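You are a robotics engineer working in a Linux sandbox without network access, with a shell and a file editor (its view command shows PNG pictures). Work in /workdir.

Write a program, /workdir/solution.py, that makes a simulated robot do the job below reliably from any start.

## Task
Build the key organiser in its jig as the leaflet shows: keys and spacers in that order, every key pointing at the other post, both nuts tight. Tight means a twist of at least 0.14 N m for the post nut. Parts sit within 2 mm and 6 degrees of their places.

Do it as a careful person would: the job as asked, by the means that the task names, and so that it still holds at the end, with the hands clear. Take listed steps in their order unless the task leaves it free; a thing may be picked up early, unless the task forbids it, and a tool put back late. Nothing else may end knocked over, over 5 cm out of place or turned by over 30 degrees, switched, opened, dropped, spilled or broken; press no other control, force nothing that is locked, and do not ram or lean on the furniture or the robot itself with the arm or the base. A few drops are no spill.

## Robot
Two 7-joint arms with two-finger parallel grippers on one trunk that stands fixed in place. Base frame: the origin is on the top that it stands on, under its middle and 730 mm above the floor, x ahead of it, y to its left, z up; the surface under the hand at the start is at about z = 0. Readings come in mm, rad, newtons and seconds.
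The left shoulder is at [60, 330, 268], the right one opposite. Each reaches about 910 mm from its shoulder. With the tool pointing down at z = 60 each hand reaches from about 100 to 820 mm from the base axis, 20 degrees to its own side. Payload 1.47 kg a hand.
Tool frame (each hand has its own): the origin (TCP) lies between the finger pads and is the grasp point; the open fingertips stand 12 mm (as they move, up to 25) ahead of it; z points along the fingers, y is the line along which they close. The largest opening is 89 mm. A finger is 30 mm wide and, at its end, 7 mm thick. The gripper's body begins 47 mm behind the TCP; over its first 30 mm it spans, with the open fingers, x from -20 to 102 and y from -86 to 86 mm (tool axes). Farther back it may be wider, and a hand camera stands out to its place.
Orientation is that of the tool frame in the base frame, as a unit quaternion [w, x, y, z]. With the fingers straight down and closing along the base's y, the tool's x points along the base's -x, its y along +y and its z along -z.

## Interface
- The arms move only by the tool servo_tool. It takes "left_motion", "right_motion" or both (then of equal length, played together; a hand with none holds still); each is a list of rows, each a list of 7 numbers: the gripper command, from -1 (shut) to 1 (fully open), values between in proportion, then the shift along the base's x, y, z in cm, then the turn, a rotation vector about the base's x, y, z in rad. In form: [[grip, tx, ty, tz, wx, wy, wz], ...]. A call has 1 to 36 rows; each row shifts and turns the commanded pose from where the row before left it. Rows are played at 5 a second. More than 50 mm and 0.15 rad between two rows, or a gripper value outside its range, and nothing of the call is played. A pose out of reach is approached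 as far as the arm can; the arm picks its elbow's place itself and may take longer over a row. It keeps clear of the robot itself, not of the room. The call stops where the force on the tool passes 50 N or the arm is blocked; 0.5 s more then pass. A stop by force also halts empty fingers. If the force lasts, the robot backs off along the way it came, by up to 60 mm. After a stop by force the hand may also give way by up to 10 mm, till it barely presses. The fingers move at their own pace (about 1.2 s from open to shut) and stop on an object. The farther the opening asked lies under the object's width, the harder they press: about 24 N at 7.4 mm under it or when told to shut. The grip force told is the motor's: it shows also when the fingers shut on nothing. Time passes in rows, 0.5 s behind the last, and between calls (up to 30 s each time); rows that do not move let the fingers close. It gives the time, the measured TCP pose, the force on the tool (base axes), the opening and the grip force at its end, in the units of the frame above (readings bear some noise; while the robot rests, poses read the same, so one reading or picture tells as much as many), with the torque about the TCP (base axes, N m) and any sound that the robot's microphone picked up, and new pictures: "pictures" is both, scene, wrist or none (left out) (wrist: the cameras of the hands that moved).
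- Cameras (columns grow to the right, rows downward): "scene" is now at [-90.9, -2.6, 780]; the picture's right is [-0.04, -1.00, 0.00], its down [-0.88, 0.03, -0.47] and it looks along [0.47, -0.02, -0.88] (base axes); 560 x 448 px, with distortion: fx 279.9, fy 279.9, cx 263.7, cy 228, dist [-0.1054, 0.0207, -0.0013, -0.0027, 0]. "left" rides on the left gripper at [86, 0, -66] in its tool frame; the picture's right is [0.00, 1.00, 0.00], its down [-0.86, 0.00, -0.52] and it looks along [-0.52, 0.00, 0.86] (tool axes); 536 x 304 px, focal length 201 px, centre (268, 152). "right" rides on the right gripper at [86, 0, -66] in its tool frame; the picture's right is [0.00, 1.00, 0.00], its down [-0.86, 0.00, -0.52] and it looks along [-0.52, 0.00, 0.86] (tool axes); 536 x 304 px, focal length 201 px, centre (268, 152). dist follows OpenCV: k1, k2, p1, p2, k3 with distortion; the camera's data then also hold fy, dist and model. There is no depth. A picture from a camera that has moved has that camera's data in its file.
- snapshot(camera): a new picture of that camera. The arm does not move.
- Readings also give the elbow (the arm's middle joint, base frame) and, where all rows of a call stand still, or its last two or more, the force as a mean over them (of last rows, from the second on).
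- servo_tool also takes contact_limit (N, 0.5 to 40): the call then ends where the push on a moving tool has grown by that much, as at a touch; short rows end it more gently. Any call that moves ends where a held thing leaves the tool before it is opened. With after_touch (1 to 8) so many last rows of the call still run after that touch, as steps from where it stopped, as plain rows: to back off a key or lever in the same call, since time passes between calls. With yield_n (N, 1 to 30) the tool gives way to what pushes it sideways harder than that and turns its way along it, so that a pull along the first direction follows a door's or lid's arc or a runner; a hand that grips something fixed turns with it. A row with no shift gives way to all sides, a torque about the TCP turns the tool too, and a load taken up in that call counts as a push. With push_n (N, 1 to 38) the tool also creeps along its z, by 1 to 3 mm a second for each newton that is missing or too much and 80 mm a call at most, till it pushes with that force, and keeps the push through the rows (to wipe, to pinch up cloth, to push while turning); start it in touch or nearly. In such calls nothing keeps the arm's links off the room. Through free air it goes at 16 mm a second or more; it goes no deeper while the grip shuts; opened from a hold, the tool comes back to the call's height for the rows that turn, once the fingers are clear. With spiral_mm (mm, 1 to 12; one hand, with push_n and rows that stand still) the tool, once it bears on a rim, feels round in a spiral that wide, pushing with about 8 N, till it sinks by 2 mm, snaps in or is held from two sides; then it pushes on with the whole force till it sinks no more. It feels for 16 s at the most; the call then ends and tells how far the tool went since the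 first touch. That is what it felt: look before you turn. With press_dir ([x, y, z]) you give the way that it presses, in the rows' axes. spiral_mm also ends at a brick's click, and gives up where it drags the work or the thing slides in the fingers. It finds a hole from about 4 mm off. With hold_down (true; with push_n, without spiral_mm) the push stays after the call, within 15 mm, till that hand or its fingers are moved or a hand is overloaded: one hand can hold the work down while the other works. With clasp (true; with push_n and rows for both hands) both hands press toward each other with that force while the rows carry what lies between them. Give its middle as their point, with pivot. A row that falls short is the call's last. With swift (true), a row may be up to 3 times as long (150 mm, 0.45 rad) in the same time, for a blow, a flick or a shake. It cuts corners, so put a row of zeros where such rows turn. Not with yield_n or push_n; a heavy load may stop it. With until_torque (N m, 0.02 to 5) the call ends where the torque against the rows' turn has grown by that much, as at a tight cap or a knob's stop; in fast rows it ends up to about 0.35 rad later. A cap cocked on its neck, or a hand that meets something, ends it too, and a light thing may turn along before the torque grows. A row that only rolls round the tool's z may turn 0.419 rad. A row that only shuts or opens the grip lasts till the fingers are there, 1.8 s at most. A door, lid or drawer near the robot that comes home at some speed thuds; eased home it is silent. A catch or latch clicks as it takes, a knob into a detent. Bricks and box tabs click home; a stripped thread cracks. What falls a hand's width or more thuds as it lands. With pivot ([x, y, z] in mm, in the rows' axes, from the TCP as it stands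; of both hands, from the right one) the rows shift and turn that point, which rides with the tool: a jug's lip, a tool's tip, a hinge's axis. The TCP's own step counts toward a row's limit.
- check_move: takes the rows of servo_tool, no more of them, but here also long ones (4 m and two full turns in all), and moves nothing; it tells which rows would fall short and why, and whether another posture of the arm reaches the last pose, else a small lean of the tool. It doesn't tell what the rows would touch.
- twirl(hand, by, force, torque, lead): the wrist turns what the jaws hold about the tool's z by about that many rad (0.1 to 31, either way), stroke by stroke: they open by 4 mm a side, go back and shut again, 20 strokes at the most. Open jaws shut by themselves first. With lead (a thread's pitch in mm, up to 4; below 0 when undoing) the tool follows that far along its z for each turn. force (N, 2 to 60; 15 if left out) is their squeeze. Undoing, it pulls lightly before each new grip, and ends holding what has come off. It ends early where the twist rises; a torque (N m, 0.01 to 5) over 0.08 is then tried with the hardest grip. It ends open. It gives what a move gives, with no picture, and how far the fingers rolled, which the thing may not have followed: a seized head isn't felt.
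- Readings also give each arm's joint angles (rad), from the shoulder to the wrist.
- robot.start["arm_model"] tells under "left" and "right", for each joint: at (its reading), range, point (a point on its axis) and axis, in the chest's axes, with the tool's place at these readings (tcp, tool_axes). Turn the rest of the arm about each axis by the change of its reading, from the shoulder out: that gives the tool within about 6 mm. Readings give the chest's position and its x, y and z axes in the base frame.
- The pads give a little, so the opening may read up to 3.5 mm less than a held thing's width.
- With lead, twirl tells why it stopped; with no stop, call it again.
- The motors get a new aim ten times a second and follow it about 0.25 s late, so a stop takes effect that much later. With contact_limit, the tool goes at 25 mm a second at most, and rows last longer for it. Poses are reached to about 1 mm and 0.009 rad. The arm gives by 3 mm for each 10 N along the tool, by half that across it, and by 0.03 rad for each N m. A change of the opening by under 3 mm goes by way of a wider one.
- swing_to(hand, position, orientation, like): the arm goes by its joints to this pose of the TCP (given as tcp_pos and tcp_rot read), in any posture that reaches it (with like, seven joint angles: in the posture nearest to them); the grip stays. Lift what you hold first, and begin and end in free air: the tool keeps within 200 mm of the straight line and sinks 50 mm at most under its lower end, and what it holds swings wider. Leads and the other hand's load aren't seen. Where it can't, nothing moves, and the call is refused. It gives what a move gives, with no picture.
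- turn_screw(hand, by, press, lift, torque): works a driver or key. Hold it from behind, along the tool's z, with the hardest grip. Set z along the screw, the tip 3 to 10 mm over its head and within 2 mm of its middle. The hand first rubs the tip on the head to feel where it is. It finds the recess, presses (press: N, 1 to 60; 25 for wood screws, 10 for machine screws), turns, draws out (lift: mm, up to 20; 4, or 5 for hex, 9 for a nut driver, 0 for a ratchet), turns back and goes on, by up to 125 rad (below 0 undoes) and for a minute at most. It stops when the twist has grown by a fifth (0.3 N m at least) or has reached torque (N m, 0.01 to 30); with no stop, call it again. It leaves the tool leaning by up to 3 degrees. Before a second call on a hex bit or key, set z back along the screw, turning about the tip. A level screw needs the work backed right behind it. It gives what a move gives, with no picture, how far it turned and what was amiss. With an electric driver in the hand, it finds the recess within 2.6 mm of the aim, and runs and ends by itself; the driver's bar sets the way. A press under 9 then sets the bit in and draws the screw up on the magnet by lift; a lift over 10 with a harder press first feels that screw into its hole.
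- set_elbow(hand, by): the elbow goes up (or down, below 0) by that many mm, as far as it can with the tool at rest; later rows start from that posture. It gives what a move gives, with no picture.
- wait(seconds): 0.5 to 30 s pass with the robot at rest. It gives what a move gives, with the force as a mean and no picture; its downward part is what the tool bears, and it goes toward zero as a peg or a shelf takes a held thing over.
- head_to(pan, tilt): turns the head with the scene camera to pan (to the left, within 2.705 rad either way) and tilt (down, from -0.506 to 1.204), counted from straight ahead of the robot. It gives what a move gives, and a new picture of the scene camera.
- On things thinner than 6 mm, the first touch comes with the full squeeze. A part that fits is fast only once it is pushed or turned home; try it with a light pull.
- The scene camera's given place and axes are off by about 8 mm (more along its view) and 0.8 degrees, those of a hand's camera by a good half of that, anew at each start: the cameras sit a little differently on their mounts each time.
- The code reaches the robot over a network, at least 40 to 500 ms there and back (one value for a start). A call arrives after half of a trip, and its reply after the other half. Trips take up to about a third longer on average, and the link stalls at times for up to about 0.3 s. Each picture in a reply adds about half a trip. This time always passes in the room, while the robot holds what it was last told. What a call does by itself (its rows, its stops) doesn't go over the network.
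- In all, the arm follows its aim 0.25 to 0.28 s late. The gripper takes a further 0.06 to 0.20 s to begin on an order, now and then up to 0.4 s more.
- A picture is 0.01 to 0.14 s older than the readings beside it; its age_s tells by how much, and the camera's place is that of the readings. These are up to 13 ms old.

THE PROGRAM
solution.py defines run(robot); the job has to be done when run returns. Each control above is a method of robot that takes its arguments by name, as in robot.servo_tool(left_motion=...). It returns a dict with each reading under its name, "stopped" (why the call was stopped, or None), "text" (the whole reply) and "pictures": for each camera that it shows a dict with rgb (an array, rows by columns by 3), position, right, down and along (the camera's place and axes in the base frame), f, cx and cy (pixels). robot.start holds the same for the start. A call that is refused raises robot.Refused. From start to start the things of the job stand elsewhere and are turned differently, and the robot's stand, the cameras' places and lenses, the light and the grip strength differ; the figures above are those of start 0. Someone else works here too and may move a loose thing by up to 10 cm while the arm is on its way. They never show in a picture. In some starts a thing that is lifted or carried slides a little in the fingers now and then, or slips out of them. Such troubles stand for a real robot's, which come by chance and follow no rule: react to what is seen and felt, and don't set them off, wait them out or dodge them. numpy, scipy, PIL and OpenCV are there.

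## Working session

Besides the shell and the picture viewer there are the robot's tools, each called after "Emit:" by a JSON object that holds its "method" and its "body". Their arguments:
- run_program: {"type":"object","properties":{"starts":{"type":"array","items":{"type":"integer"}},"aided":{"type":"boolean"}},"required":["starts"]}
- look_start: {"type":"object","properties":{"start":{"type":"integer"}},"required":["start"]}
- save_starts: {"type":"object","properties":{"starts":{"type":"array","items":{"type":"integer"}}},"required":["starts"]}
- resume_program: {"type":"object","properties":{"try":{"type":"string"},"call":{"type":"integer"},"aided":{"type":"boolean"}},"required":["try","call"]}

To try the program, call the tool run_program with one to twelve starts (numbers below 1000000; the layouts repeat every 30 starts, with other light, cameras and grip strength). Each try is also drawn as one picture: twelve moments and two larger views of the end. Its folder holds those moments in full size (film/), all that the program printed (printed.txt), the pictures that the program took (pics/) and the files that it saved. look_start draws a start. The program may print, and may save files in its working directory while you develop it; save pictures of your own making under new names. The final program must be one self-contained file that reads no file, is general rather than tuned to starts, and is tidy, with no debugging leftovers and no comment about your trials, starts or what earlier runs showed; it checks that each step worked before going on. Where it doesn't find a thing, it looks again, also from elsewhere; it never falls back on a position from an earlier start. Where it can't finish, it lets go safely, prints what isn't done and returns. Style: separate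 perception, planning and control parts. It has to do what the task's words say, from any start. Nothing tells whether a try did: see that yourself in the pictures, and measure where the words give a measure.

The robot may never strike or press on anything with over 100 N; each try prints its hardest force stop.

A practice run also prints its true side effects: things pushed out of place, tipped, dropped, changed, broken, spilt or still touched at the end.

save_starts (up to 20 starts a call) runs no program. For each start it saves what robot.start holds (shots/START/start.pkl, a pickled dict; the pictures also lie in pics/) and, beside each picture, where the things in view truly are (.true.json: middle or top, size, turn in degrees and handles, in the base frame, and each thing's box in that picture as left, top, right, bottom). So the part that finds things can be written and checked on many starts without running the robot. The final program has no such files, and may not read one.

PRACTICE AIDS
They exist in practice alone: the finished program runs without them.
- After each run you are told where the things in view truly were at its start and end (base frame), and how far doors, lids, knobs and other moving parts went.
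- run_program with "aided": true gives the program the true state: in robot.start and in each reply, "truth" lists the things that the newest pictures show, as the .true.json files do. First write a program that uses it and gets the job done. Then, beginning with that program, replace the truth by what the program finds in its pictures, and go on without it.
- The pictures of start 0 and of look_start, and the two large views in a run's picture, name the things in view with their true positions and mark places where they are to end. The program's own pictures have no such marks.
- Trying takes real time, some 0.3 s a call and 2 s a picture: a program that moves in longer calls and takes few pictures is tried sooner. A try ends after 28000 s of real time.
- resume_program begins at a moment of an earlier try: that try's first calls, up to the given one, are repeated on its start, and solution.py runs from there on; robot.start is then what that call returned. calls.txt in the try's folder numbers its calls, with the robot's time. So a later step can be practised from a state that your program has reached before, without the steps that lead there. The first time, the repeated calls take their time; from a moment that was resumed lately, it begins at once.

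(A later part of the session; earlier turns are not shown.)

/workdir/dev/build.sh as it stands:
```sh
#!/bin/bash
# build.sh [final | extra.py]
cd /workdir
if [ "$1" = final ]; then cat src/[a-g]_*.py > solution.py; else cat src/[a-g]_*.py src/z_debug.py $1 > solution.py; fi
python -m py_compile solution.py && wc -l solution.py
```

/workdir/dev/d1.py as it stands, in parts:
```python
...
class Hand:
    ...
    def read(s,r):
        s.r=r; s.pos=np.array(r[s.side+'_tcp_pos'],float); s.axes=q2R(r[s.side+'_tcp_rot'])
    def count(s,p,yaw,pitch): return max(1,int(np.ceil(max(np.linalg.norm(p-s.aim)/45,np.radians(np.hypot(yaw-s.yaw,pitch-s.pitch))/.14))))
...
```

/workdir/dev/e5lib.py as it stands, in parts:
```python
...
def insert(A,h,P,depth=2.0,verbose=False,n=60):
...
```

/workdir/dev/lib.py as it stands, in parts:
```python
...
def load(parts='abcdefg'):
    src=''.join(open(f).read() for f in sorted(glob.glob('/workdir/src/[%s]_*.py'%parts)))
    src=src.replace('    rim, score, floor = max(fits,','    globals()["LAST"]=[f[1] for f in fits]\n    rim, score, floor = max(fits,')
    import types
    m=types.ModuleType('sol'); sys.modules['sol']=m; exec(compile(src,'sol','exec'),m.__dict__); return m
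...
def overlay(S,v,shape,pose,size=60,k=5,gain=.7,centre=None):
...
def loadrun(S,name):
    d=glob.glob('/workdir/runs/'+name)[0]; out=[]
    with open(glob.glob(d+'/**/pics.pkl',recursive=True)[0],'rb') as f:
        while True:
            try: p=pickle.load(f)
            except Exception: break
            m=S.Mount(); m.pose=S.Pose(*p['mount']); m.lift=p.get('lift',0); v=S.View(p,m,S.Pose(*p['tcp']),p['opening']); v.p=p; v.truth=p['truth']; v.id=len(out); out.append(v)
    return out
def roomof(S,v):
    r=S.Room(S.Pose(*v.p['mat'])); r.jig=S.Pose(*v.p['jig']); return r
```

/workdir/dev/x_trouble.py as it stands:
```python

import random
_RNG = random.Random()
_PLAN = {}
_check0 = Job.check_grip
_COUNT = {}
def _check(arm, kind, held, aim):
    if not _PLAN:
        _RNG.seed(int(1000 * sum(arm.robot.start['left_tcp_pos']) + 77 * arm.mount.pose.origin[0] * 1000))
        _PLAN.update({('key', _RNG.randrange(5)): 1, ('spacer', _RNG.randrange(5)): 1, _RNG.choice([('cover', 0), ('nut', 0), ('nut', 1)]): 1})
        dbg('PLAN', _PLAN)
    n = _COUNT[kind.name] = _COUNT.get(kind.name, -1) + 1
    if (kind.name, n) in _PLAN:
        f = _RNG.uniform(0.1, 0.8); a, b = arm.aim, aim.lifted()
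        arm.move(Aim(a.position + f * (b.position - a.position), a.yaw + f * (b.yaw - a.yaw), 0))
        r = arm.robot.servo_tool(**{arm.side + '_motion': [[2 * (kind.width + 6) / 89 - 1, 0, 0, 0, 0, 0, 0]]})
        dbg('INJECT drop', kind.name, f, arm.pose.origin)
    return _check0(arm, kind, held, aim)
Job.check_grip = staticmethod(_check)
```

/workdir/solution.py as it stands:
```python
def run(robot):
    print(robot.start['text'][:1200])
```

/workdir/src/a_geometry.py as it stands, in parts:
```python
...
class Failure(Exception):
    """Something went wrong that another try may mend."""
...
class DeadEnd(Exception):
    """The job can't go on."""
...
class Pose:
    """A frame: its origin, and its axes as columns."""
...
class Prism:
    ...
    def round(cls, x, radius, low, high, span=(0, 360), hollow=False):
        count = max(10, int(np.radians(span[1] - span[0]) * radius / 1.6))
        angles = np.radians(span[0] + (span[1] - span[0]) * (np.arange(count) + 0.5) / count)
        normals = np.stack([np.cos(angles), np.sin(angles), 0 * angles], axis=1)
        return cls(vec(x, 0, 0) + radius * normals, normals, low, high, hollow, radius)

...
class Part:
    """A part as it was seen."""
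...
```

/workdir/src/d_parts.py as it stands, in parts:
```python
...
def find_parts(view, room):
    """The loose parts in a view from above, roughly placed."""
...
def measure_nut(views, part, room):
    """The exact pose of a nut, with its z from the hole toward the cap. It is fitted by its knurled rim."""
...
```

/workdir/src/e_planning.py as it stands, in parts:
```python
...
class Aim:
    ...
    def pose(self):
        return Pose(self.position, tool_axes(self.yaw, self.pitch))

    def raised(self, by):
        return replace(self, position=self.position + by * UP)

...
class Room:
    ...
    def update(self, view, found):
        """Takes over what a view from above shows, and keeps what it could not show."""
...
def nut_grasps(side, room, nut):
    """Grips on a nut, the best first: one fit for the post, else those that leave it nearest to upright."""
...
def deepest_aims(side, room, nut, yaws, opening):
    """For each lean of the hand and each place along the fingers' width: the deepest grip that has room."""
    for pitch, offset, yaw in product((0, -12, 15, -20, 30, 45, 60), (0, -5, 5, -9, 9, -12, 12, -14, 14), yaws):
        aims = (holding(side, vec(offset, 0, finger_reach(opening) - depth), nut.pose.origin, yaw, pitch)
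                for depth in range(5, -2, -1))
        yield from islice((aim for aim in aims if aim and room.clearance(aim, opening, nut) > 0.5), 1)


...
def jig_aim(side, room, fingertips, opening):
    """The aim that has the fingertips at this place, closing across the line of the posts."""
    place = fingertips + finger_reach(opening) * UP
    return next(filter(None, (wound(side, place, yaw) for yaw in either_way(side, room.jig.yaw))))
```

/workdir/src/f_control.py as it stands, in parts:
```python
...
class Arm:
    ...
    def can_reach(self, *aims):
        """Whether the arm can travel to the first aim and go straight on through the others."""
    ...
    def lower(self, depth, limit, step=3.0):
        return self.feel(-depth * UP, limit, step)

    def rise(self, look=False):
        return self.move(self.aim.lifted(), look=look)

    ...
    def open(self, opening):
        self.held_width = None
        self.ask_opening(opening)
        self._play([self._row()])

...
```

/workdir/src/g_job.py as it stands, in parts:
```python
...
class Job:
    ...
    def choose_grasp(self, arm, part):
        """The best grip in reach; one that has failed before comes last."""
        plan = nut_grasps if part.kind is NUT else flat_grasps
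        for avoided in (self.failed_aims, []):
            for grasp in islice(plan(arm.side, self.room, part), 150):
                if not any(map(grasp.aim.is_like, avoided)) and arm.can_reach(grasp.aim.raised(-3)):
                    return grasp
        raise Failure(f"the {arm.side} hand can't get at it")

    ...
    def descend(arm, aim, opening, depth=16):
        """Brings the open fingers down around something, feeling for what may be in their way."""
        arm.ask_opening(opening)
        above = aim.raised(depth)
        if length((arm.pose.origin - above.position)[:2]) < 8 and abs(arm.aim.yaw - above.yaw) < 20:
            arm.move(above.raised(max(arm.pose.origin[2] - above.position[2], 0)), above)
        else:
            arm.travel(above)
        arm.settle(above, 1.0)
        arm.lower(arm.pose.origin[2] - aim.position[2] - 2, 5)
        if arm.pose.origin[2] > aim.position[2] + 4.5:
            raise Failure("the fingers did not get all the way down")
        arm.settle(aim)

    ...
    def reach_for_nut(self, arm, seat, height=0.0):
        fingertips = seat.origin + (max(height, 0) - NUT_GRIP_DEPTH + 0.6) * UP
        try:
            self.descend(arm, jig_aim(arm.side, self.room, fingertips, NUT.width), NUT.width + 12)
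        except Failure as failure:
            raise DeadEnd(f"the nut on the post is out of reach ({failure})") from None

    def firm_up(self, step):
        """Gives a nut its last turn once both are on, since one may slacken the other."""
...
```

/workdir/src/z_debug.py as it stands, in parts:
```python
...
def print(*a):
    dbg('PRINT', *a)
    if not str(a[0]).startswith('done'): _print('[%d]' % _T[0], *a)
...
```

```bash
cd /workdir; python - <<'E'
p='src/g_job.py'; s=open(p).read()
def rep(a,b):
    global s
    assert s.count(a)==1,a
    s=s.replace(a,b)
rep('''        arm.lower(arm.pose.origin[2] - aim.position[2] - 2, 5)
        if arm.pose.origin[2] > aim.position[2] + 4.5:
            raise Failure("the fingers did not get all the way down")
''','''        touched = arm.lower(arm.pose.origin[2] - aim.position[2] - 2, 5)
        if touched and arm.pose.origin[2] > aim.position[2] + 4.5:
            raise Failure("the fingers met something on their way down")
''')
rep('''        for avoided in (self.failed_aims, []):
            for grasp in islice(plan(arm.side, self.room, part), 150):
                if not any(map(grasp.aim.is_like, avoided)) and arm.can_reach(grasp.aim.raised(-3)):
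                    return grasp
''','''        grasps, out_of_reach = list(plan(arm.side, self.room, part)), []
        for grasp in sorted(grasps, key=lambda grasp: any(map(grasp.aim.is_like, self.failed_aims))):
            if not any(map(grasp.aim.is_like, out_of_reach)):
                if arm.can_reach(grasp.aim.raised(-3)):
                    return grasp
                out_of_reach.append(grasp.aim)
''')
rep('''        try:
            self.descend(arm, jig_aim(arm.side, self.room, fingertips, NUT.width), NUT.width + 12)
        except Failure as failure:
            raise DeadEnd(f"the nut on the post is out of reach ({failure})") from None
''','''        for spare in (12, 20, 30):
            with suppress(Failure):
                return self.descend(arm, jig_aim(arm.side, self.room, fingertips, NUT.width), NUT.width + spare)
            arm.rise()
        raise DeadEnd("the fingers don't get around the nut on the post")
''')
open(p,'w').write(s)
p='src/e_planning.py'; s=open(p).read()
rep("product((0, -12, 15, -20, 30, 45, 60), (0, -5","product((0, -12, 15, -20, -28, 30, 45, 60), (0, -5")
open(p,'w').write(s)
E
python dev/lint.py; cat > dev/t_grasp.py <<'E'
import sys,time; sys.path.insert(0,'dev')
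from lib import *
S=load()
V=loadrun(S,'016_start102'); v=V[28]; room=roomof(S,v); room.update(v,S.find_parts(v,room))
nut=S.measure_nut(V[28:31],S.Part(S.NUT,'',S.Pose((152,-269,20))),room); print(nut.pose.origin,nut.pose.axes[:,2],nut.doubtful,room.mat.origin)
t=time.time()
G=list(S.nut_grasps('right',room,nut)); print(len(G),time.time()-t)
out=[]
for g in G:
    if not any(map(g.aim.is_like,out)): out.append(g.aim)
print(len(out)); print([(round(a.yaw),a.pitch) for a in out])
E
OMP_NUM_THREADS=1 python dev/t_grasp.py
```

```text
long lines []
[ 152.53 -268.95   20.  ] [0. 0. 1.] False [300.01 -53.81  15.  ]
388 7.422966003417969
145
[(-90, 0.0), (-60, 0.0), (-120, 0.0), (-30, 0.0), (-150, 0.0), (0, 0.0), (-180, 0.0), (-210, 0.0), (-240, 0.0), (-270, 0.0), (-300, 0.0), (0, -12), (-150, 0), (-90, 0), (-60, 0), (-120, 0), (-30, 0), (-150, 0), (0, 0), (-180, 0), (-210, 0), (-240, 0), (-270, 0), (-300, 0), (-90, 0), (-60, 0), (-120, 0), (-30, 0), (0, 0), (-180, 0), (-210, 0), (-240, 0), (-270, 0), (-300, 0), (-90, -12), (-30, -12), (-300, -12), (-150, -12), (-120, -12), (-180, -12), (-60, -12), (-210, -12), (-240, -12), (-270, -12), (-180, 15), (-120, 15), (0, 15), (-270, 15), (-150, 15), (-90, 15), (-30, 15), (-300, 15), (-60, 15), (-210, 15), (-240, 15), (0, -12), (-180, -12), (-150, -12), (-90, -12), (-30, -12), (-120, -12), (-300, -12), (-60, -12), (-210, -12), (-240, -12), (-270, -12), (0, 15), (-150, 15), (-90, 15), (-60, 15), (-120, 15), (-30, 15), (-210, 15), (-240, 15), (-270, 15), (-300, 15), (0, -20), (-180, 15), (-60, -20), (-150, -20), (-90, -20), (-30, -20), (-180, -20), (-210, -20), (-240, -20), (-270, -20), (-120, -20), (-300, -20), (0, -20), (0, -12), (0, -28), (0, -28), (-30, -12), (-90, -28), (-30, -28), (-270, -28), (-150, -28), (-120, -28), (-210, -28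), (-240, -28), (-300, -28), (-180, -28), (-60, -28), (-180, 30), (-180, 15), (-60, 30), (-300, 30), (-120, 30), (-90, 30), (-30, 30), (-210, 30), (-240, 30), (-270, 30), (-150, 30), (0, 30), (-180, 30), (-150, 15), (-210, 15), (-60, 45), (-30, 45), (-240, 45), (-270, 45), (-300, 45), (0, 45), (-210, 45), (0, -20), (-60, -20), (-30, -20), (-120, -20), (-210, -20), (-270, -20), (-150, -20), (-180, -20), (-300, -20), (-90, -20), (-240, -20), (0, -28), (-30, 60), (0, 60), (-60, 60), (-210, 60), (-240, 60), (-270, 60), (-300, 60), (-180, 30)]
```

```bash
cd /workdir; python - <<'E'
p='src/g_job.py'; s=open(p).read()
def rep(a,b):
    global s
    assert s.count(a)==1,a
    s=s.replace(a,b)
rep('''        grasps, out_of_reach = list(plan(arm.side, self.room, part)), []
        for grasp in sorted(grasps, key=lambda grasp: any(map(grasp.aim.is_like, self.failed_aims))):
            if not any(map(grasp.aim.is_like, out_of_reach)):
                if arm.can_reach(grasp.aim.raised(-3)):
                    return grasp
                out_of_reach.append(grasp.aim)
''','''        out_of_reach = []
        for avoided in (self.failed_aims, []):
            for grasp in plan(arm.side, self.room, part):
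                if not any(map(grasp.aim.is_like, avoided + out_of_reach)):
                    if arm.can_reach(grasp.aim.raised(-3)):
                        return grasp
                    out_of_reach.append(grasp.aim)
''')
open(p,'w').write(s)
E
python dev/lint.py; dev/build.sh dev/x_trouble.py
```

```text
long lines []
1853 solution.py
```

Emit:
{"method": "run_program", "body": {"starts": [107,111,112,113,114,116,132,135,123,129], "aided": true}}

```text
start 107: the program ran to its end; ended at 1318 s after 786 calls; force stops 0; side effects: none; picture: runs/019_start107/film.png
truly, at the start (base frame, mm): house key middle [410.0, 228.0, 25.0], turned -90.0 degrees; key spacer middle [410.0, -244.0, 25.0], turned -90.0 degrees; house key middle [290.0, 128.0, 25.0], turned -90.0 degrees; key spacer middle [410.0, -299.0, 25.0], turned -90.0 degrees; house key middle [410.0, 128.0, 25.0], turned -90.0 degrees; key spacer middle [410.0, -354.0, 25.0], turned -90.0 degrees; house key middle [290.0, 228.0, 25.0], turned -90.0 degrees; key spacer middle [350.0, -271.0, 25.0], turned -90.0 degrees; house key middle [350.0, 178.0, 25.0], turned -90.0 degrees; key spacer middle [350.0, -326.0, 25.0], turned -90.0 degrees; organiser cover middle [255.0, -54.0, 25.0], turned -90.0 degrees; post nut middle [259.0, -157.0, 20.0], turned -54.0 degrees; post nut middle [236.0, -306.0, 20.0], turned 45.0 degrees; organiser back middle [345.0, -71.0, 52.0], turned -90.0 degrees; key organiser leaflet middle [628.0, -86.0, 133.0], turned -89.0 degrees; key organiser work board middle [350.0, -54.0, 19.0], turned -90.0 degrees
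truly, at the end (base frame, mm): organiser cover middle [346.0, -53.0, 61.0], turned -90.0 degrees; post nut middle [345.0, -22.0, 68.0], turned -87.0 degrees; post nut middle [345.0, -86.0, 68.0], turned 0.0 degrees; label feeder middle [246.0, 761.0, 38.0], turned -90.0 degrees; key fob box middle [30.0, 724.0, 11.0], turned 1.0 degrees; organiser back middle [345.0, -71.0, 51.0], turned -90.0 degrees
[362] spacer on the post by the ring (layer 3): it slipped out of the right hand
[514] white key on the far post (layer 5): it slipped out of the left hand
[647] cover on both posts (layer 6): it slipped out of the left hand
[660] cover on both posts (layer 6): the left hand can't get at it
[671] cover on both posts (layer 6): the left hand can't get at it
[714] cover on both posts (layer 6): the right hand can't get at it
[751] cover on both posts (layer 6): the left hand can't get at it

start 111: the program ran to its end; ended at 1667 s after 863 calls; force stops 0; side effects: none; picture: runs/019_start111/film.png
truly, at the start (base frame, mm): house key middle [360.0, 278.0, 25.0], turned -90.0 degrees; key spacer middle [360.0, -194.0, 25.0], turned -90.0 degrees; house key middle [240.0, 178.0, 25.0], turned -90.0 degrees; key spacer middle [360.0, -249.0, 25.0], turned -90.0 degrees; house key middle [360.0, 178.0, 25.0], turned -90.0 degrees; key spacer middle [360.0, -304.0, 25.0], turned -90.0 degrees; house key middle [240.0, 278.0, 25.0], turned -90.0 degrees; key spacer middle [300.0, -221.0, 25.0], turned -90.0 degrees; house key middle [300.0, 228.0, 25.0], turned -90.0 degrees; key spacer middle [300.0, -276.0, 25.0], turned -90.0 degrees; organiser cover middle [205.0, -4.0, 25.0], turned -90.0 degrees; post nut middle [198.0, -125.0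, 20.0], turned -23.0 degrees; post nut middle [211.0, -241.0, 20.0], turned -180.0 degrees; key organiser leaflet middle [581.0, -55.0, 133.0], turned -92.0 degrees; organiser back middle [295.0, -21.0, 52.0], turned -90.0 degrees; key organiser work board middle [300.0, -4.0, 19.0], turned -90.0 degrees
truly, at the end (base frame, mm): organiser cover middle [296.0, -4.0, 61.0], turned -90.0 degrees; post nut middle [295.0, -36.0, 68.0], turned -46.0 degrees; post nut middle [295.0, 28.0, 68.0], turned 155.0 degrees; label feeder middle [196.0, 811.0, 38.0], turned -90.0 degrees
[138] red key on the far post (layer 1): it slipped out of the left hand
[163] red key on the far post (layer 1): the left hand can't get at it
[174] red key on the far post (layer 1): the left hand can't get at it
[241] red key on the far post (layer 1): the right hand can't get at it
[607] spacer on the post by the ring (layer 3): it slipped out of the right hand
[917] cover on both posts (layer 6): it slipped out of the left hand
[932] cover on both posts (layer 6): the left hand can't get at it
[944] cover on both posts (layer 6): the left hand can't get at it
[993] cover on both posts (layer 6): the right hand can't get at it
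[1020] cover on both posts (layer 6): the left hand can't get at it

start 112: the program ran to its end; ended at 1266 s after 790 calls; force stops 0; side effects: none; picture: runs/019_start112/film.png
truly, at the start (base frame, mm): house key middle [360.0, 278.0, 25.0], turned -90.0 degrees; key spacer middle [360.0, -194.0, 25.0], turned -90.0 degrees; house key middle [240.0, 178.0, 25.0], turned -90.0 degrees; key spacer middle [360.0, -249.0, 25.0], turned -90.0 degrees; house key middle [360.0, 178.0, 25.0], turned -90.0 degrees; key spacer middle [360.0, -304.0, 25.0], turned -90.0 degrees; house key middle [240.0, 278.0, 25.0], turned -90.0 degrees; key spacer middle [300.0, -221.0, 25.0], turned -90.0 degrees; house key middle [300.0, 228.0, 25.0], turned -90.0 degrees; key spacer middle [300.0, -276.0, 25.0], turned -90.0 degrees; organiser cover middle [205.0, -4.0, 25.0], turned -90.0 degrees; post nut middle [259.0, -189.0, 20.0], turned -131.0 degrees; post nut middle [176.0, -250.0, 20.0], turned -162.0 degrees; organiser back middle [295.0, -21.0, 52.0], turned -90.0 degrees; key organiser leaflet middle [574.0, 6.0, 133.0], turned -90.0 degrees; key organiser work board middle [300.0, -4.0, 19.0], turned -90.0 degrees
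truly, at the end (base frame, mm): house key middle [295.0, 11.0, 41.0], turned -91.0 degrees; key spacer middle [295.0, -36.0, 41.0], turned -90.0 degrees; house key middle [295.0, -18.0, 45.0], turned 90.0 degrees; key spacer middle [295.0, -36.0, 49.0], turned -89.0 degrees; organiser cover middle [295.0, -4.0, 61.0], turned -90.0 degrees; post nut middle [295.0, 28.0, 68.0], turned 116.0 degrees; post nut middle [295.0, -36.0, 68.0], turned 94.0 degrees; label feeder middle [196.0, 811.0, 38.0], turned -90.0 degrees
[220] blue key on the post by the ring (layer 2): it slipped out of the left hand
[309] spacer on the far post (layer 2): it slipped out of the right hand
[440] green key on the post by the ring (layer 4): the left hand can't get at it
[687] nut on the post by the ring (layer 7): it slipped out of the right hand
[715] nut on the post by the ring (layer 7): the fingers did not get it
[738] nut on the post by the ring (layer 7): the fingers did not get it

start 113: the program ran to its end; ended at 1392 s after 638 calls; force stops 0; side effects: none; picture: runs/019_start113/film.png
truly, at the start (base frame, mm): house key middle [410.0, 278.0, 25.0], turned -90.0 degrees; key spacer middle [410.0, -194.0, 25.0], turned -90.0 degrees; house key middle [290.0, 178.0, 25.0], turned -90.0 degrees; key spacer middle [410.0, -249.0, 25.0], turned -90.0 degrees; house key middle [410.0, 178.0, 25.0], turned -90.0 degrees; key spacer middle [410.0, -304.0, 25.0], turned -90.0 degrees; house key middle [290.0, 278.0, 25.0], turned -90.0 degrees; key spacer middle [350.0, -221.0, 25.0], turned -90.0 degrees; house key middle [350.0, 228.0, 25.0], turned -90.0 degrees; key spacer middle [350.0, -276.0, 25.0], turned -90.0 degrees; organiser cover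 middle [255.0, -4.0, 25.0], turned -90.0 degrees; post nut middle [222.0, -233.0, 20.0], turned -143.0 degrees; post nut middle [207.0, -297.0, 20.0], turned 33.0 degrees; organiser back middle [345.0, -21.0, 52.0], turned -90.0 degrees; key organiser work board middle [350.0, -4.0, 19.0], turned -90.0 degrees; key organiser leaflet middle [633.0, -3.0, 133.0], turned -90.0 degrees
truly, at the end (base frame, mm): organiser cover middle [345.0, -4.0, 61.0], turned -91.0 degrees; post nut middle [345.0, -36.0, 68.0], turned -172.0 degrees; post nut middle [345.0, 28.0, 68.0], turned 99.0 degrees; label feeder middle [246.0, 811.0, 38.0], turned -90.0 degrees
[423] spacer on the post by the ring (layer 3): it slipped out of the right hand
[610] white key on the far post (layer 5): it slipped out of the left hand
[815] nut on the post by the ring (layer 7): it slipped out of the right hand

start 114: the program ran to its end; ended at 1493 s after 807 calls; force stops 0; side effects: none; picture: runs/019_start114/film.png
truly, at the start (base frame, mm): house key middle [410.0, 328.0, 25.0], turned -90.0 degrees; key spacer middle [410.0, -144.0, 25.0], turned -90.0 degrees; house key middle [290.0, 228.0, 25.0], turned -90.0 degrees; key spacer middle [410.0, -199.0, 25.0], turned -90.0 degrees; house key middle [410.0, 228.0, 25.0], turned -90.0 degrees; key spacer middle [410.0, -254.0, 25.0], turned -90.0 degrees; house key middle [290.0, 328.0, 25.0], turned -90.0 degrees; key spacer middle [350.0, -171.0, 25.0], turned -90.0 degrees; house key middle [350.0, 278.0, 25.0], turned -90.0 degrees; key spacer middle [350.0, -226.0, 25.0], turned -90.0 degrees; organiser cover middle [255.0, 46.0, 25.0], turned -90.0 degrees; post nut middle [177.0, -91.0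, 5.0], turned 102.0 degrees; post nut middle [179.0, -248.0, 5.0], turned -108.0 degrees; organiser back middle [345.0, 29.0, 52.0], turned -90.0 degrees; key organiser leaflet middle [628.0, 61.0, 133.0], turned -92.0 degrees; key organiser work board middle [350.0, 46.0, 19.0], turned -90.0 degrees
truly, at the end (base frame, mm): house key middle [345.0, 60.0, 41.0], turned -91.0 degrees; house key middle [345.0, 32.0, 45.0], turned 90.0 degrees; key spacer middle [346.0, 79.0, 45.0], turned -91.0 degrees; house key middle [346.0, 61.0, 49.0], turned -91.0 degrees; key spacer middle [346.0, 79.0, 53.0], turned -91.0 degrees; house key middle [345.0, 32.0, 53.0], turned 90.0 degrees; key spacer middle [345.0, 14.0, 49.0], turned -92.0 degrees; house key middle [346.0, 61.0, 57.0], turned -91.0 degrees; key spacer middle [345.0, 15.0, 57.0], turned -91.0 degrees; organiser cover middle [346.0, 46.0, 61.0], turned -90.0 degrees; post nut middle [345.0, 78.0, 68.0], turned -18.0 degrees; post nut middle [345.0, 14.0, 68.0], turned 21.0 degrees
[132] red key on the far post (layer 1): it slipped out of the left hand
[436] spacer on the post by the ring (layer 3): it slipped out of the right hand
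[520] green key on the post by the ring (layer 4): it slipped out of the left hand
[812] cover on both posts (layer 6): it slipped out of the left hand
[827] cover on both posts (layer 6): the left hand can't get at it
[838] cover on both posts (layer 6): the left hand can't get at it
[933] cover on both posts (layer 6): it slipped out of the right hand

start 116: the program ran to its end; ended at 1433 s after 691 calls; force stops 0; side effects: none; picture: runs/019_start116/film.png
truly, at the start (base frame, mm): house key middle [410.0, 178.0, 25.0], turned -90.0 degrees; key spacer middle [410.0, -294.0, 25.0], turned -90.0 degrees; house key middle [290.0, 78.0, 25.0], turned -90.0 degrees; key spacer middle [410.0, -349.0, 25.0], turned -90.0 degrees; house key middle [410.0, 78.0, 25.0], turned -90.0 degrees; key spacer middle [410.0, -404.0, 25.0], turned -90.0 degrees; house key middle [290.0, 178.0, 25.0], turned -90.0 degrees; key spacer middle [350.0, -321.0, 25.0], turned -90.0 degrees; house key middle [350.0, 128.0, 25.0], turned -90.0 degrees; key spacer middle [350.0, -376.0, 25.0], turned -90.0 degrees; organiser cover middle [255.0, -104.0, 25.0], turned -90.0 degrees; post nut middle [213.0, -294.0, 20.0], turned 12.0 degrees; key organiser leaflet middle [633.0, -139.0, 133.0], turned -88.0 degrees; organiser back middle [345.0, -121.0, 52.0], turned -90.0 degrees; key organiser work board middle [350.0, -104.0, 19.0], turned -90.0 degrees
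truly, at the end (base frame, mm): organiser cover middle [345.0, -104.0, 61.0], turned -91.0 degrees; post nut middle [345.0, -136.0, 68.0], turned -123.0 degrees; post nut middle [345.0, -72.0, 68.0], turned -74.0 degrees; label feeder middle [246.0, 711.0, 38.0], turned -90.0 degrees; key fob box middle [30.0, 674.0, 11.0], turned 1.0 degrees; organiser back middle [345.0, -121.0, 51.0], turned -90.0 degrees; key organiser work board middle [350.0, -104.0, 19.0], turned -90.0 degrees
[376] yellow key on the far post (layer 3): it slipped out of the left hand
[680] spacer on the post by the ring (layer 5): it slipped out of the right hand
[850] nut on the post by the ring (layer 7): it slipped out of the right hand

start 132: the program ran to its end; ended at 1417 s after 893 calls; force stops 0; side effects: none; picture: runs/019_start132/film.png
truly, at the start (base frame, mm): house key middle [360.0, 228.0, 25.0], turned -90.0 degrees; key spacer middle [360.0, -244.0, 25.0], turned -90.0 degrees; house key middle [240.0, 128.0, 25.0], turned -90.0 degrees; key spacer middle [360.0, -299.0, 25.0], turned -90.0 degrees; house key middle [360.0, 128.0, 25.0], turned -90.0 degrees; key spacer middle [360.0, -354.0, 25.0], turned -90.0 degrees; house key middle [240.0, 228.0, 25.0], turned -90.0 degrees; key spacer middle [300.0, -271.0, 25.0], turned -90.0 degrees; house key middle [300.0, 178.0, 25.0], turned -90.0 degrees; key spacer middle [300.0, -326.0, 25.0], turned -90.0 degrees; organiser cover middle [205.0, -54.0, 25.0], turned -90.0 degrees; post nut middle [152.0, -269.0, 20.0], turned 161.0 degrees; post nut middle [196.0, -297.0, 20.0], turned -83.0 degrees; key organiser leaflet middle [576.0, 27.0, 133.0], turned -92.0 degrees; organiser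 back middle [295.0, -71.0, 52.0], turned -90.0 degrees; key organiser work board middle [300.0, -54.0, 19.0], turned -90.0 degrees
truly, at the end (base frame, mm): organiser cover middle [296.0, -53.0, 61.0], turned -89.0 degrees; post nut middle [295.0, -86.0, 68.0], turned -104.0 degrees; post nut middle [295.0, -22.0, 68.0], turned -78.0 degrees; label feeder middle [196.0, 761.0, 38.0], turned -90.0 degrees; organiser back middle [295.0, -71.0, 51.0], turned -89.0 degrees
[357] yellow key on the far post (layer 3): it slipped out of the left hand
[540] spacer on the far post (layer 4): it slipped out of the right hand
[822] nut on the post by the ring (layer 7): the right hand did not arrive (out of reach)
[1153] nut on the far post (layer 7): it slipped out of the right hand

start 135: the program ran to its end; ended at 1452 s after 848 calls; force stops 0; side effects: none; picture: runs/019_start135/film.png
truly, at the start (base frame, mm): house key middle [360.0, 278.0, 25.0], turned -90.0 degrees; key spacer middle [360.0, -194.0, 25.0], turned -90.0 degrees; house key middle [240.0, 178.0, 25.0], turned -90.0 degrees; key spacer middle [360.0, -249.0, 25.0], turned -90.0 degrees; house key middle [360.0, 178.0, 25.0], turned -90.0 degrees; key spacer middle [360.0, -304.0, 25.0], turned -90.0 degrees; house key middle [240.0, 278.0, 25.0], turned -90.0 degrees; key spacer middle [300.0, -221.0, 25.0], turned -90.0 degrees; house key middle [300.0, 228.0, 25.0], turned -90.0 degrees; key spacer middle [300.0, -276.0, 25.0], turned -90.0 degrees; organiser cover middle [205.0, -4.0, 25.0], turned -90.0 degrees; post nut middle [277.0, -146.0, 20.0], turned 96.0 degrees; post nut middle [152.0, -244.0, 20.0], turned 62.0 degrees; key organiser leaflet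 middle [584.0, 12.0, 133.0], turned -92.0 degrees; organiser back middle [295.0, -21.0, 52.0], turned -90.0 degrees; key organiser work board middle [300.0, -4.0, 19.0], turned -90.0 degrees
truly, at the end (base frame, mm): organiser cover middle [295.0, -3.0, 61.0], turned -92.0 degrees; post nut middle [295.0, -36.0, 68.0], turned 61.0 degrees; post nut middle [295.0, 28.0, 68.0], turned 138.0 degrees; label feeder middle [196.0, 811.0, 38.0], turned -90.0 degrees
[369] spacer on the post by the ring (layer 3): it slipped out of the right hand
[429] green key on the post by the ring (layer 4): the left hand can't get at it
[438] green key on the post by the ring (layer 4): the left hand can't get at it
[503] green key on the post by the ring (layer 4): the right hand did not arrive (out of reach)
[600] green key on the post by the ring (layer 4): it slipped out of the left hand
[1186] nut on the far post (layer 7): it slipped out of the right hand

start 123: the program ran to its end; ended at 1562 s after 1273 calls; force stops 0; side effects: none; picture: runs/019_start123/film.png
truly, at the start (base frame, mm): house key middle [360.0, 228.0, 25.0], turned -90.0 degrees; key spacer middle [360.0, -244.0, 25.0], turned -90.0 degrees; house key middle [240.0, 128.0, 25.0], turned -90.0 degrees; key spacer middle [360.0, -299.0, 25.0], turned -90.0 degrees; house key middle [360.0, 128.0, 25.0], turned -90.0 degrees; key spacer middle [360.0, -354.0, 25.0], turned -90.0 degrees; house key middle [240.0, 228.0, 25.0], turned -90.0 degrees; key spacer middle [300.0, -271.0, 25.0], turned -90.0 degrees; house key middle [300.0, 178.0, 25.0], turned -90.0 degrees; key spacer middle [300.0, -326.0, 25.0], turned -90.0 degrees; organiser cover middle [205.0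, -54.0, 25.0], turned -90.0 degrees; post nut middle [167.0, -258.0, 20.0], turned 41.0 degrees; post nut middle [186.0, -296.0, 20.0], turned -82.0 degrees; organiser back middle [295.0, -71.0, 52.0], turned -90.0 degrees; key organiser work board middle [300.0, -54.0, 19.0], turned -90.0 degrees; key organiser leaflet middle [573.0, -28.0, 133.0], turned -93.0 degrees
truly, at the end (base frame, mm): key spacer middle [302.0, -86.0, 41.0], turned -90.0 degrees; key spacer middle [303.0, -86.0, 49.0], turned -91.0 degrees; house key middle [302.0, -68.0, 53.0], turned 91.0 degrees; house key middle [303.0, -40.0, 57.0], turned -91.0 degrees; key spacer middle [302.0, -86.0, 57.0], turned -89.0 degrees; organiser cover middle [191.0, 47.0, 17.0], turned -165.0 degrees; post nut middle [174.0, -258.0, 20.0], turned 41.0 degrees; post nut middle [193.0, -296.0, 20.0], turned -83.0 degrees; label feeder middle [196.0, 761.0, 38.0], turned -90.0 degrees; organiser back middle [303.0, -71.0, 52.0], turned -90.0 degrees
[378] spacer on the post by the ring (layer 3): it slipped out of the right hand
[456] green key on the post by the ring (layer 4): it slipped out of the left hand
[739] cover on both posts (layer 6): it slipped out of the left hand
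[774] cover on both posts (layer 6): the fingers did not get it
[785] cover on both posts (layer 6): the left hand can't get at it
[881] cover on both posts (layer 6): the right hand can't get at it
[898] cover on both posts (layer 6): the left hand can't get at it
[1040] cover on both posts (layer 6): its hole did not go over the post
[1150] cover on both posts (layer 6): its hole did not go over the post
[1250] cover on both posts (layer 6): its hole did not go over the post
[1345] cover on both posts (layer 6): its hole did not go over the post
[1449] cover on both posts (layer 6): its hole did not go over the post
[1551] cover on both posts (layer 6): its hole did not go over the post
[1552] stopped: it did not work in several tries
[1552] not done: put the cover on both posts (layer 6); put the nut on the post by the ring (layer 7); put the nut on the far post (layer 7); tighten the nut on the post by the ring (layer 7); tighten the nut on the far post (layer 7)

start 129: the program ran to its end; ended at 1241 s after 789 calls; force stops 0; side effects: none; picture: runs/019_start129/film.png
truly, at the start (base frame, mm): house key middle [360.0, 328.0, 25.0], turned -90.0 degrees; key spacer middle [360.0, -144.0, 25.0], turned -90.0 degrees; house key middle [240.0, 228.0, 25.0], turned -90.0 degrees; key spacer middle [360.0, -199.0, 25.0], turned -90.0 degrees; house key middle [360.0, 228.0, 25.0], turned -90.0 degrees; key spacer middle [360.0, -254.0, 25.0], turned -90.0 degrees; house key middle [240.0, 328.0, 25.0], turned -90.0 degrees; key spacer middle [300.0, -171.0, 25.0], turned -90.0 degrees; house key middle [300.0, 278.0, 25.0], turned -90.0 degrees; key spacer middle [300.0, -226.0, 25.0], turned -90.0 degrees; organiser cover middle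 [205.0, 46.0, 25.0], turned -90.0 degrees; post nut middle [213.0, -44.0, 20.0], turned 178.0 degrees; post nut middle [263.0, -218.0, 20.0], turned -109.0 degrees; key organiser leaflet middle [589.0, 69.0, 133.0], turned -90.0 degrees; organiser back middle [295.0, 29.0, 52.0], turned -90.0 degrees; key organiser work board middle [300.0, 46.0, 19.0], turned -90.0 degrees
truly, at the end (base frame, mm): house key middle [295.0, 32.0, 53.0], turned 91.0 degrees; house key middle [295.0, 60.0, 57.0], turned -89.0 degrees; organiser cover middle [205.0, 46.0, 25.0], turned -90.0 degrees; post nut middle [213.0, -44.0, 20.0], turned 178.0 degrees; post nut middle [263.0, -218.0, 20.0], turned -109.0 degrees
[194] spacer on the post by the ring (layer 1): it slipped out of the right hand
[273] blue key on the post by the ring (layer 2): it slipped out of the left hand
[310] blue key on the post by the ring (layer 2): the left hand can't get at it
[321] blue key on the post by the ring (layer 2): the left hand can't get at it
[731] spacer on the post by the ring (layer 5): no such part was found
[789] spacer on the post by the ring (layer 5): no such part was found
[843] spacer on the post by the ring (layer 5): no such part was found
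[899] spacer on the post by the ring (layer 5): no such part was found
[955] spacer on the post by the ring (layer 5): no such part was found
[1010] spacer on the post by the ring (layer 5): no such part was found
[1065] spacer on the post by the ring (layer 5): no such part was found
[1121] spacer on the post by the ring (layer 5): no such part was found
[1176] spacer on the post by the ring (layer 5): no such part was found
[1234] spacer on the post by the ring (layer 5): no such part was found
[1236] stopped: it did not work in several tries
[1236] not done: put the spacer on the post by the ring (layer 5); line up the keys; put the cover on both posts (layer 6); put the nut on the post by the ring (layer 7); put the nut on the far post (layer 7); tighten the nut on the post by the ring (layer 7); tighten the nut on the far post (layer 7)
```

```bash
cd /workdir; f() { cut -c1-210 runs/019_start$1/log.txt | grep -v "find_parts\|\] open" | awk -v a=$2 -v b=$3 '{t=substr($0,2,6)+0; if(t>=a&&t<=b)print}'; }; echo 123; f 123 725 1045; echo 135; f 135 415 600; echo 112; f 112 425 480
```

```text
123
[ 733.7] shut_on True 32.1 [206.1 -54.1  47.7] 90 0 [ 0.  -1.  -0.7] 25.8 (1s)
[ 736.5] INJECT drop cover 0.11 [215.9 -53.2 113.5]
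[ 739.8] PRINT cover on both posts (layer 6): it slipped out of the left hand
[ 746.7] recover False (6s)
[ 754.8] measure_flat #79 cover [218.61 -52.64  18.36] 90.17 up 1.0 score 0.61 [('organiser co', [218.0, -54.0, 23.0], -90.0, 21)] (0s)
[ 772.8] shut_on False 17.8 [214.5 -33.3  40.8] 90 0 [-7.2  0.2  2.3] 26.5 (6s)
[ 774.7] PRINT cover on both posts (layer 6): the fingers did not get it
[ 785.8] measure_flat #81 cover [220.07 -53.15  -0.88] 89.76 up 1.0 score 0.18 [] (0s)
[ 785.8] PRINT cover on both posts (layer 6): the left hand can't get at it
[ 792.6]   TEXT left hand out of reach, approached as far as the arm can: row 22 (row 22: the arm would meet the robot's body; short by 22.0 mm and 0.122 rad)
[ 873.0] shove cover [214.84 -55.42  24.  ] [Aim(position=array([190.99,   4.08,  50.2 ]), yaw=np.float64(-158.1601301190426), pitch=0.0)] [210.7 -42.1 113.5] (22s)
[ 881.0] measure_flat #98 cover [241.06 -54.25  17.96] 89.29 up 1.0 score 0.74 [('organiser co', [241.0, -54.0, 17.0], -91.0, 180)] (0s)
[ 881.0] PRINT cover on both posts (layer 6): the right hand can't get at it
[ 898.6] measure_flat #100 cover [241.57 -54.45  17.63] 89.15 up 1.0 score 0.77 [('organiser co', [241.0, -54.0, 17.0], -91.0, 180)] (0s)
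[ 898.6] PRINT cover on both posts (layer 6): the left hand can't get at it
[ 919.1] shove cover [240.03 -53.    24.  ] [Aim(position=array([ 239.05, -116.  ,   40.2 ]), yaw=np.float64(179.10662312990468), pitch=0.0)] [237.8 -68.  113.2] (19s)
[ 929.4] measure_flat #103 cover [242.62 -11.13  17.9 ] 89.53 up 1.0 score 0.78 [('organiser co', [242.0, -11.0, 17.0], -90.0, 180)] (0s)
[ 937.1] shut_on True 32.2 [242.9  33.1  40. ] 90 0 [ 0.3 -0.3  0.3] 26.0 (1s)
[ 947.5] set_down 0.0 [44.23 -0.   22.1 ] [231.1  55.4 115.9] 15 (8s)
[ 953.5] measure_flat #105 cover [191.66  46.4   17.56] -165.72 up 1.0 score 0.77 [('organiser co', [191.0, 46.0, 17.0], -166.0, 180)] (0s)
[ 962.3] shut_on True 32.0 [191.8  46.   40.1] 14 0 [0.4 0.2 0.5] 26.5 (2s)
[ 967.7] measure_held #107 cover expected [-0.05  0.   22.54] 180.0 seen [ 0.41 -0.65 22.54] 179.92 score 0.66 w 32.0 tool [294.5 -53.7 109.4] [('organiser co', [0.4, 0.4, 23.4], -90.0, 180)] (0s)
[1030.9] find_post False [-0.3  -0.72 -0.14] [-0.1  1.9  3.7] (61s)
[1040.3] set_down dbg error TypeError("<lambda>() missing 1 required positional argument: 'pitch'")
[1040.3] PRINT cover on both posts (layer 6): its hole did not go over the post
[1043.6]   STOP left stopped in row 7 (left hand): the arm was blocked (arm near the robot's body); the commanded pose is now the measured one [227.2 231.5 175.5] [ 0.   0.1 -0.3]
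135
[ 416.0] find_post True [-0.51  0.04 -2.65] [0.6 1.6 0.6] (11s)
[ 418.1] slide_down True [-0.4  2.   1.4] (2s)
[ 420.5] measure_on_post #49 spacer height 0.0 score 0.46 black [('house key', [295.0, 10.0, 41.0], -89.0, 0), ('key space', [295.0, -36.0, 41.0], -90.0, 0), ('house key', [294.0, -17.0, 45.0], 91.0, 0), ('key 
[ 420.5] PRINT done: put the spacer on the post by the ring (layer 3)
[ 429.4] measure_flat #50 green key [239.51 293.07  24.55] -90.43 up 1.0 score 0.55 [] (0s)
[ 429.4] PRINT green key on the post by the ring (layer 4): the left hand can't get at it
[ 438.4] measure_flat #52 green key [239.35 292.67  24.54] -90.88 up 1.0 score 0.54 [('house key', [240.0, 278.0, 25.0], -90.0, 0)] (0s)
[ 438.4] PRINT green key on the post by the ring (layer 4): the left hand can't get at it
[ 448.5]   TEXT right hand out of reach, approached as far as the arm can: row 5 (row 5: the arm would meet the robot's body; short by 4.0 mm and 0.017 rad)
[ 502.1]   TEXT right hand out of reach, approached as far as the arm can: row 18 (row 18: the arm would meet the other arm; short by 4.0 mm and 0.0 rad)
[ 503.2] PRINT green key on the post by the ring (layer 4): the right hand did not arrive (out of reach)
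[ 577.5] shove green key [240.22 295.39  24.  ] [Aim(position=array([230.46, 318.94,  50.2 ]), yaw=np.float64(22.499999999999986), pitch=0.0)] [237.4 306.  114.5] (15s)
[ 584.4] measure_flat #84 green key [243.96 280.89  25.09] -90.66 up 1.0 score 0.59 [] (0s)
[ 590.9] shut_on True 24.8 [244.2 280.6  47.6] 89 0 [-0.4 -0.1  0.2] 28.5 (2s)
[ 596.5] INJECT drop key 0.62 [274.   84.1 114.6]
112
[ 428.2] find_post True [-0.48 -0.48 -2.75] [0.  0.1 0. ] (12s)
[ 430.5] slide_down True [0.  0.2 1.3] (2s)
[ 432.7] measure_on_post #53 spacer height 0.5 score 0.47 black [('house key', [295.0, 10.0, 41.0], -89.0, 0), ('key space', [295.0, -36.0, 41.0], -89.0, 0), ('house key', [295.0, -18.0, 45.0], 91.0, 0), ('key 
[ 432.7] PRINT done: put the spacer on the post by the ring (layer 3)
[ 440.6] measure_flat #54 green key [239.58 292.91  25.06] -90.56 up 1.0 score 0.56 [('house key', [240.0, 278.0, 25.0], -90.0, 0)] (0s)
[ 440.6] PRINT green key on the post by the ring (layer 4): the left hand can't get at it
[ 448.0] measure_flat #56 green key [239.48 292.82  25.38] -91.0 up 1.0 score 0.57 [('house key', [240.0, 278.0, 25.0], -90.0, 0)] (0s)
[ 459.1] shut_on True 25.0 [239.7 292.9  47.4] 89 0 [ 0.3 -1.  -0.3] 28.1 (1s)
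[ 466.9] measure_held #58 key expected [ 0.09  0.   22.02] 0.19 seen [ 0.96 -0.15 22.02] -0.3 score 0.51 w 25.0 tool [294.1 -33.1 108.7] [('house key', [15.1, 0.0, 22.7], 91.0, 0)] (0s)
[ 476.4] find_post True [-0.45  0.16 -2.63] [-0.3 -0.5  0.6] (8s)
[ 478.2] slide_down True [-1.7  2.   2.3] (2s)
```

```bash
cd /workdir; cut -c1-260 runs/019_start129/log.txt | grep -v "\] open" | awk '{t=substr($0,2,6)+0; if(t>=185&&t<=215 || t>660&&t<735)print}'
```

```text
[ 188.3] shut_on True 22.8 [ 360.  -143.6   46.5] -90 0 [0.5 0.5 0.3] 28.0 (2s)
[ 191.8] INJECT drop spacer 0.78 [309.7 -22.  113. ]
[ 194.5] PRINT spacer on the post by the ring (layer 1): it slipped out of the right hand
[ 198.7] find_parts #28 cover [204  47] 0.78; yellow key [359 242] 0.27; nut [214 -42] 1.21; nut [ 262 -211] 1.14; nut [311 -19] 0.43 (0s)
[ 201.8] find_parts #29 cover [204  46] 0.78; nut [214 -41] 1.22; nut [311 -20] 0.42 (0s)
[ 201.8] recover False (6s)
[ 206.2] find_parts #30 spacer [ 298 -225] 0.55; spacer [ 298 -169] 0.56; spacer [ 359 -253] 0.54; spacer [ 359 -198] 0.57; nut [ 265 -219] 1.21 (0s)
[ 209.6] measure_flat #30 spacer [ 359.75 -253.6    24.97] 0.0 up 1.0 score 0.37 [('key spacer', [360.0, -254.0, 25.0], -90.0, 0)] (0s)
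[ 670.9] find_post True [ 0.46  0.49 -2.55] [0.2 0.1 0.5] (11s)
[ 672.6] slide_down True [-0.4  1.   3.2] (2s)
[ 675.1] measure_on_post #74 key height 0.0 score 0.5 black [('house key', [296.0, 61.0, 41.0], -89.0, 0), ('house key', [295.0, 33.0, 45.0], 91.0, 0), ('key space', [295.0, 78.0, 45.0], -90.0, 0), ('house key', [295.0, 60.0, 49.0], -90.0, 0), ('key space', [2
[ 677.0] measure_key_turn #75 0.0 score 1.16 (0s)
[ 677.0] PRINT done: put the white key on the far post (layer 5)
[ 682.3] find_parts #76 nut [ 263 -220] 1.26 (0s)
[ 686.3] find_parts #77 nut [211 -48] 1.26; nut [ 260 -219] 1.29 (0s)
[ 689.4] find_parts #78 nut [ 264 -217] 1.18 (0s)
[ 692.2] find_parts #79 nut [214 -46] 1.30; nut [ 262 -215] 1.26 (0s)
[ 695.4] find_parts #80 cover [205  48] 0.80; nut [211 -46] 1.30; nut [ 260 -215] 1.13 (0s)
[ 698.3] find_parts #81 cover [204  47] 0.78; nut [212 -44] 1.09 (0s)
[ 701.9] find_parts #82 nut [209 -43] 1.34 (0s)
[ 704.6] find_parts #83 cover [204  46] 0.79; nut [211 -41] 1.28 (0s)
[ 707.9] find_parts #84 cover [204  46] 0.79; nut [215 -40] 1.22; nut [325 -22] 0.25 (0s)
[ 715.3] find_parts #85 cover [205  46] 0.77; nut [214 -39] 1.14 (0s)
[ 719.0] find_parts #86 nut [210 -40] 1.22 (0s)
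[ 722.3] find_parts #87 cover [206  45] 0.75 (0s)
[ 725.4] find_parts #88  (0s)
[ 728.3] find_parts #89  (0s)
[ 731.9] find_parts #90  (0s)
[ 731.9] PRINT spacer on the post by the ring (layer 5): no such part was found
```

```bash
cd /workdir; cat > /tmp/a.py <<'E'
import sys; sys.path.insert(0,'dev')
from lib import *
import cv2
S=load()
V=loadrun(S,'019_start129')
for i in (28,29,84):
    print(i,[(t['name'],t['centre'],t.get('tilt')) for t in V[i].truth if 'spacer' in t['name']])
c=np.array([314,-20,28.])
ims=[overlay(S,V[i],None,None,90,4,centre=c) for i in (28,29,81,84)]
cv2.imwrite('/tmp/o.png',np.hstack(ims))
V=loadrun(S,'019_start123')
last=None
for v in V[76:110]:
    r=[(t['name'][-10:],t['centre']) for t in v.truth if 'back' in t['name'] or 'board' in t['name']]
    if r and r!=last: print(v.id,v.p['t'],r); last=r
import pickle
d=pickle.load(open('shots/0/start.pkl','rb'))
for j in d['arm_model']['left']['joints'] if 'joints' in d['arm_model']['left'] else d['arm_model']['left'].items(): print(j)
for r,ids in (('019_start135',range(49,54)),('019_start112',range(53,58)),('019_start111',range(0))):
    V=loadrun(S,r)
    for i in ids: print(r,i,V[i].p['side'],V[i].tool.origin,V[i].p['q'])
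E
OMP_NUM_THREADS=1 python /tmp/a.py
```

```text
28 [('key spacer', [313.0, -22.0, 39.0], 17), ('key spacer', [360.0, -199.0, 25.0], 0), ('key spacer', [360.0, -254.0, 25.0], 0), ('key spacer', [300.0, -171.0, 25.0], 0), ('key spacer', [300.0, -226.0, 25.0], 0)]
29 [('key spacer', [313.0, -22.0, 39.0], 17), ('key spacer', [360.0, -199.0, 25.0], 0), ('key spacer', [360.0, -254.0, 25.0], 0), ('key spacer', [300.0, -171.0, 25.0], 0), ('key spacer', [300.0, -226.0, 25.0], 0)]
84 [('key spacer', [326.0, -23.0, 26.0], 63), ('key spacer', [295.0, 78.0, 45.0], 0), ('key spacer', [295.0, 15.0, 41.0], 0), ('key spacer', [295.0, 14.0, 49.0], 0), ('key spacer', [296.0, 78.0, 53.0], 0)]
76 724.5 [('niser back', [295.0, -71.0, 52.0]), ('work board', [300.0, -54.0, 19.0])]
81 782.4 [('niser back', [303.0, -71.0, 52.0]), ('work board', [307.0, -54.0, 19.0])]
83 801.7 [('niser back', [303.0, -71.0, 52.0])]
84 805.8 [('niser back', [303.0, -71.0, 52.0]), ('work board', [307.0, -54.0, 19.0])]
97 848.6 [('niser back', [303.0, -71.0, 52.0])]
98 877.7 [('niser back', [303.0, -71.0, 52.0]), ('work board', [307.0, -54.0, 19.0])]
('at', [1.28683, -0.39532, -0.93113, 2.06403, -0.32358, 1.33413, -2.66861])
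('range', [[-3.05433, 3.05433], [-2.02458, 2.05949], [-3.05433, 3.05433], [-0.05236, 3.15905], [-3.05433, 3.05433], [-1.65806, 3.10669], [-3.05433, 3.05433]])
('point', [[60.0, 330.0, 0.0], [60.0, 330.0, 0.0], [28.4, 438.3, 270.4], [76.9, 422.4, 282.5], [399.9, 284.8, 273.6], [399.9, 284.8, 273.6], [467.5, 250.2, 176.6]])
('axis', [[0.0, 0.0, -1.0], [0.96, 0.2801, 0.0], [0.1079, -0.3698, -0.9228], [0.3655, 0.878, -0.309], [-0.8654, 0.4428, 0.2344], [0.4555, 0.8902, 0.0], [0.0, 0.0, 1.0]])
('slides', [False, False, False, False, False, False, False])
('tcp', [467.6, 250.2, 26.8])
('tool_axes', [[-1.0, -0.0001, 0.0], [-0.0001, 1.0, 0.0], [0.0, 0.0, -1.0]])
019_start135 49 right [295.1 -38.  114.8] [ 0.34 -0.15  0.56  2.54  0.11  0.74 -0.76]
019_start135 50 left [234.8 332.   72.2] [-0.07 -0.74 -0.67  3.13  0.04  0.91 -2.08]
019_start135 51 left [241.3 295.4  98.4] [ 0.1  -1.02  0.13  3.16  0.13  1.   -1.41]
019_start135 52 left [214.7 359.7  71.2] [-0.27 -0.63 -0.55  3.07  0.1   1.   -2.37]
019_start135 53 left [240.4 294.4  98.3] [ 0.02 -1.04  0.26  3.16  0.27  1.02 -1.62]
019_start112 53 right [293.4 -35.5 113.5] [ 0.19 -0.17  0.71  2.54  0.17  0.73 -0.81]
019_start112 54 left [241.6 336.2  74.8] [-0.02 -0.68 -0.68  3.08  0.07  0.91 -2.13]
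019_start112 55 left [238.7 292.6  96.8] [-0.04 -1.06  0.37  3.16  0.37  1.04 -1.62]
019_start112 56 left [211.3 359.1  72.8] [-0.38 -0.61 -0.41  3.07  0.18  1.03 -2.44]
019_start112 57 left [240.2 292.9  98. ] [-0.03 -1.04  0.35  3.15  0.35  1.03 -1.66]
```

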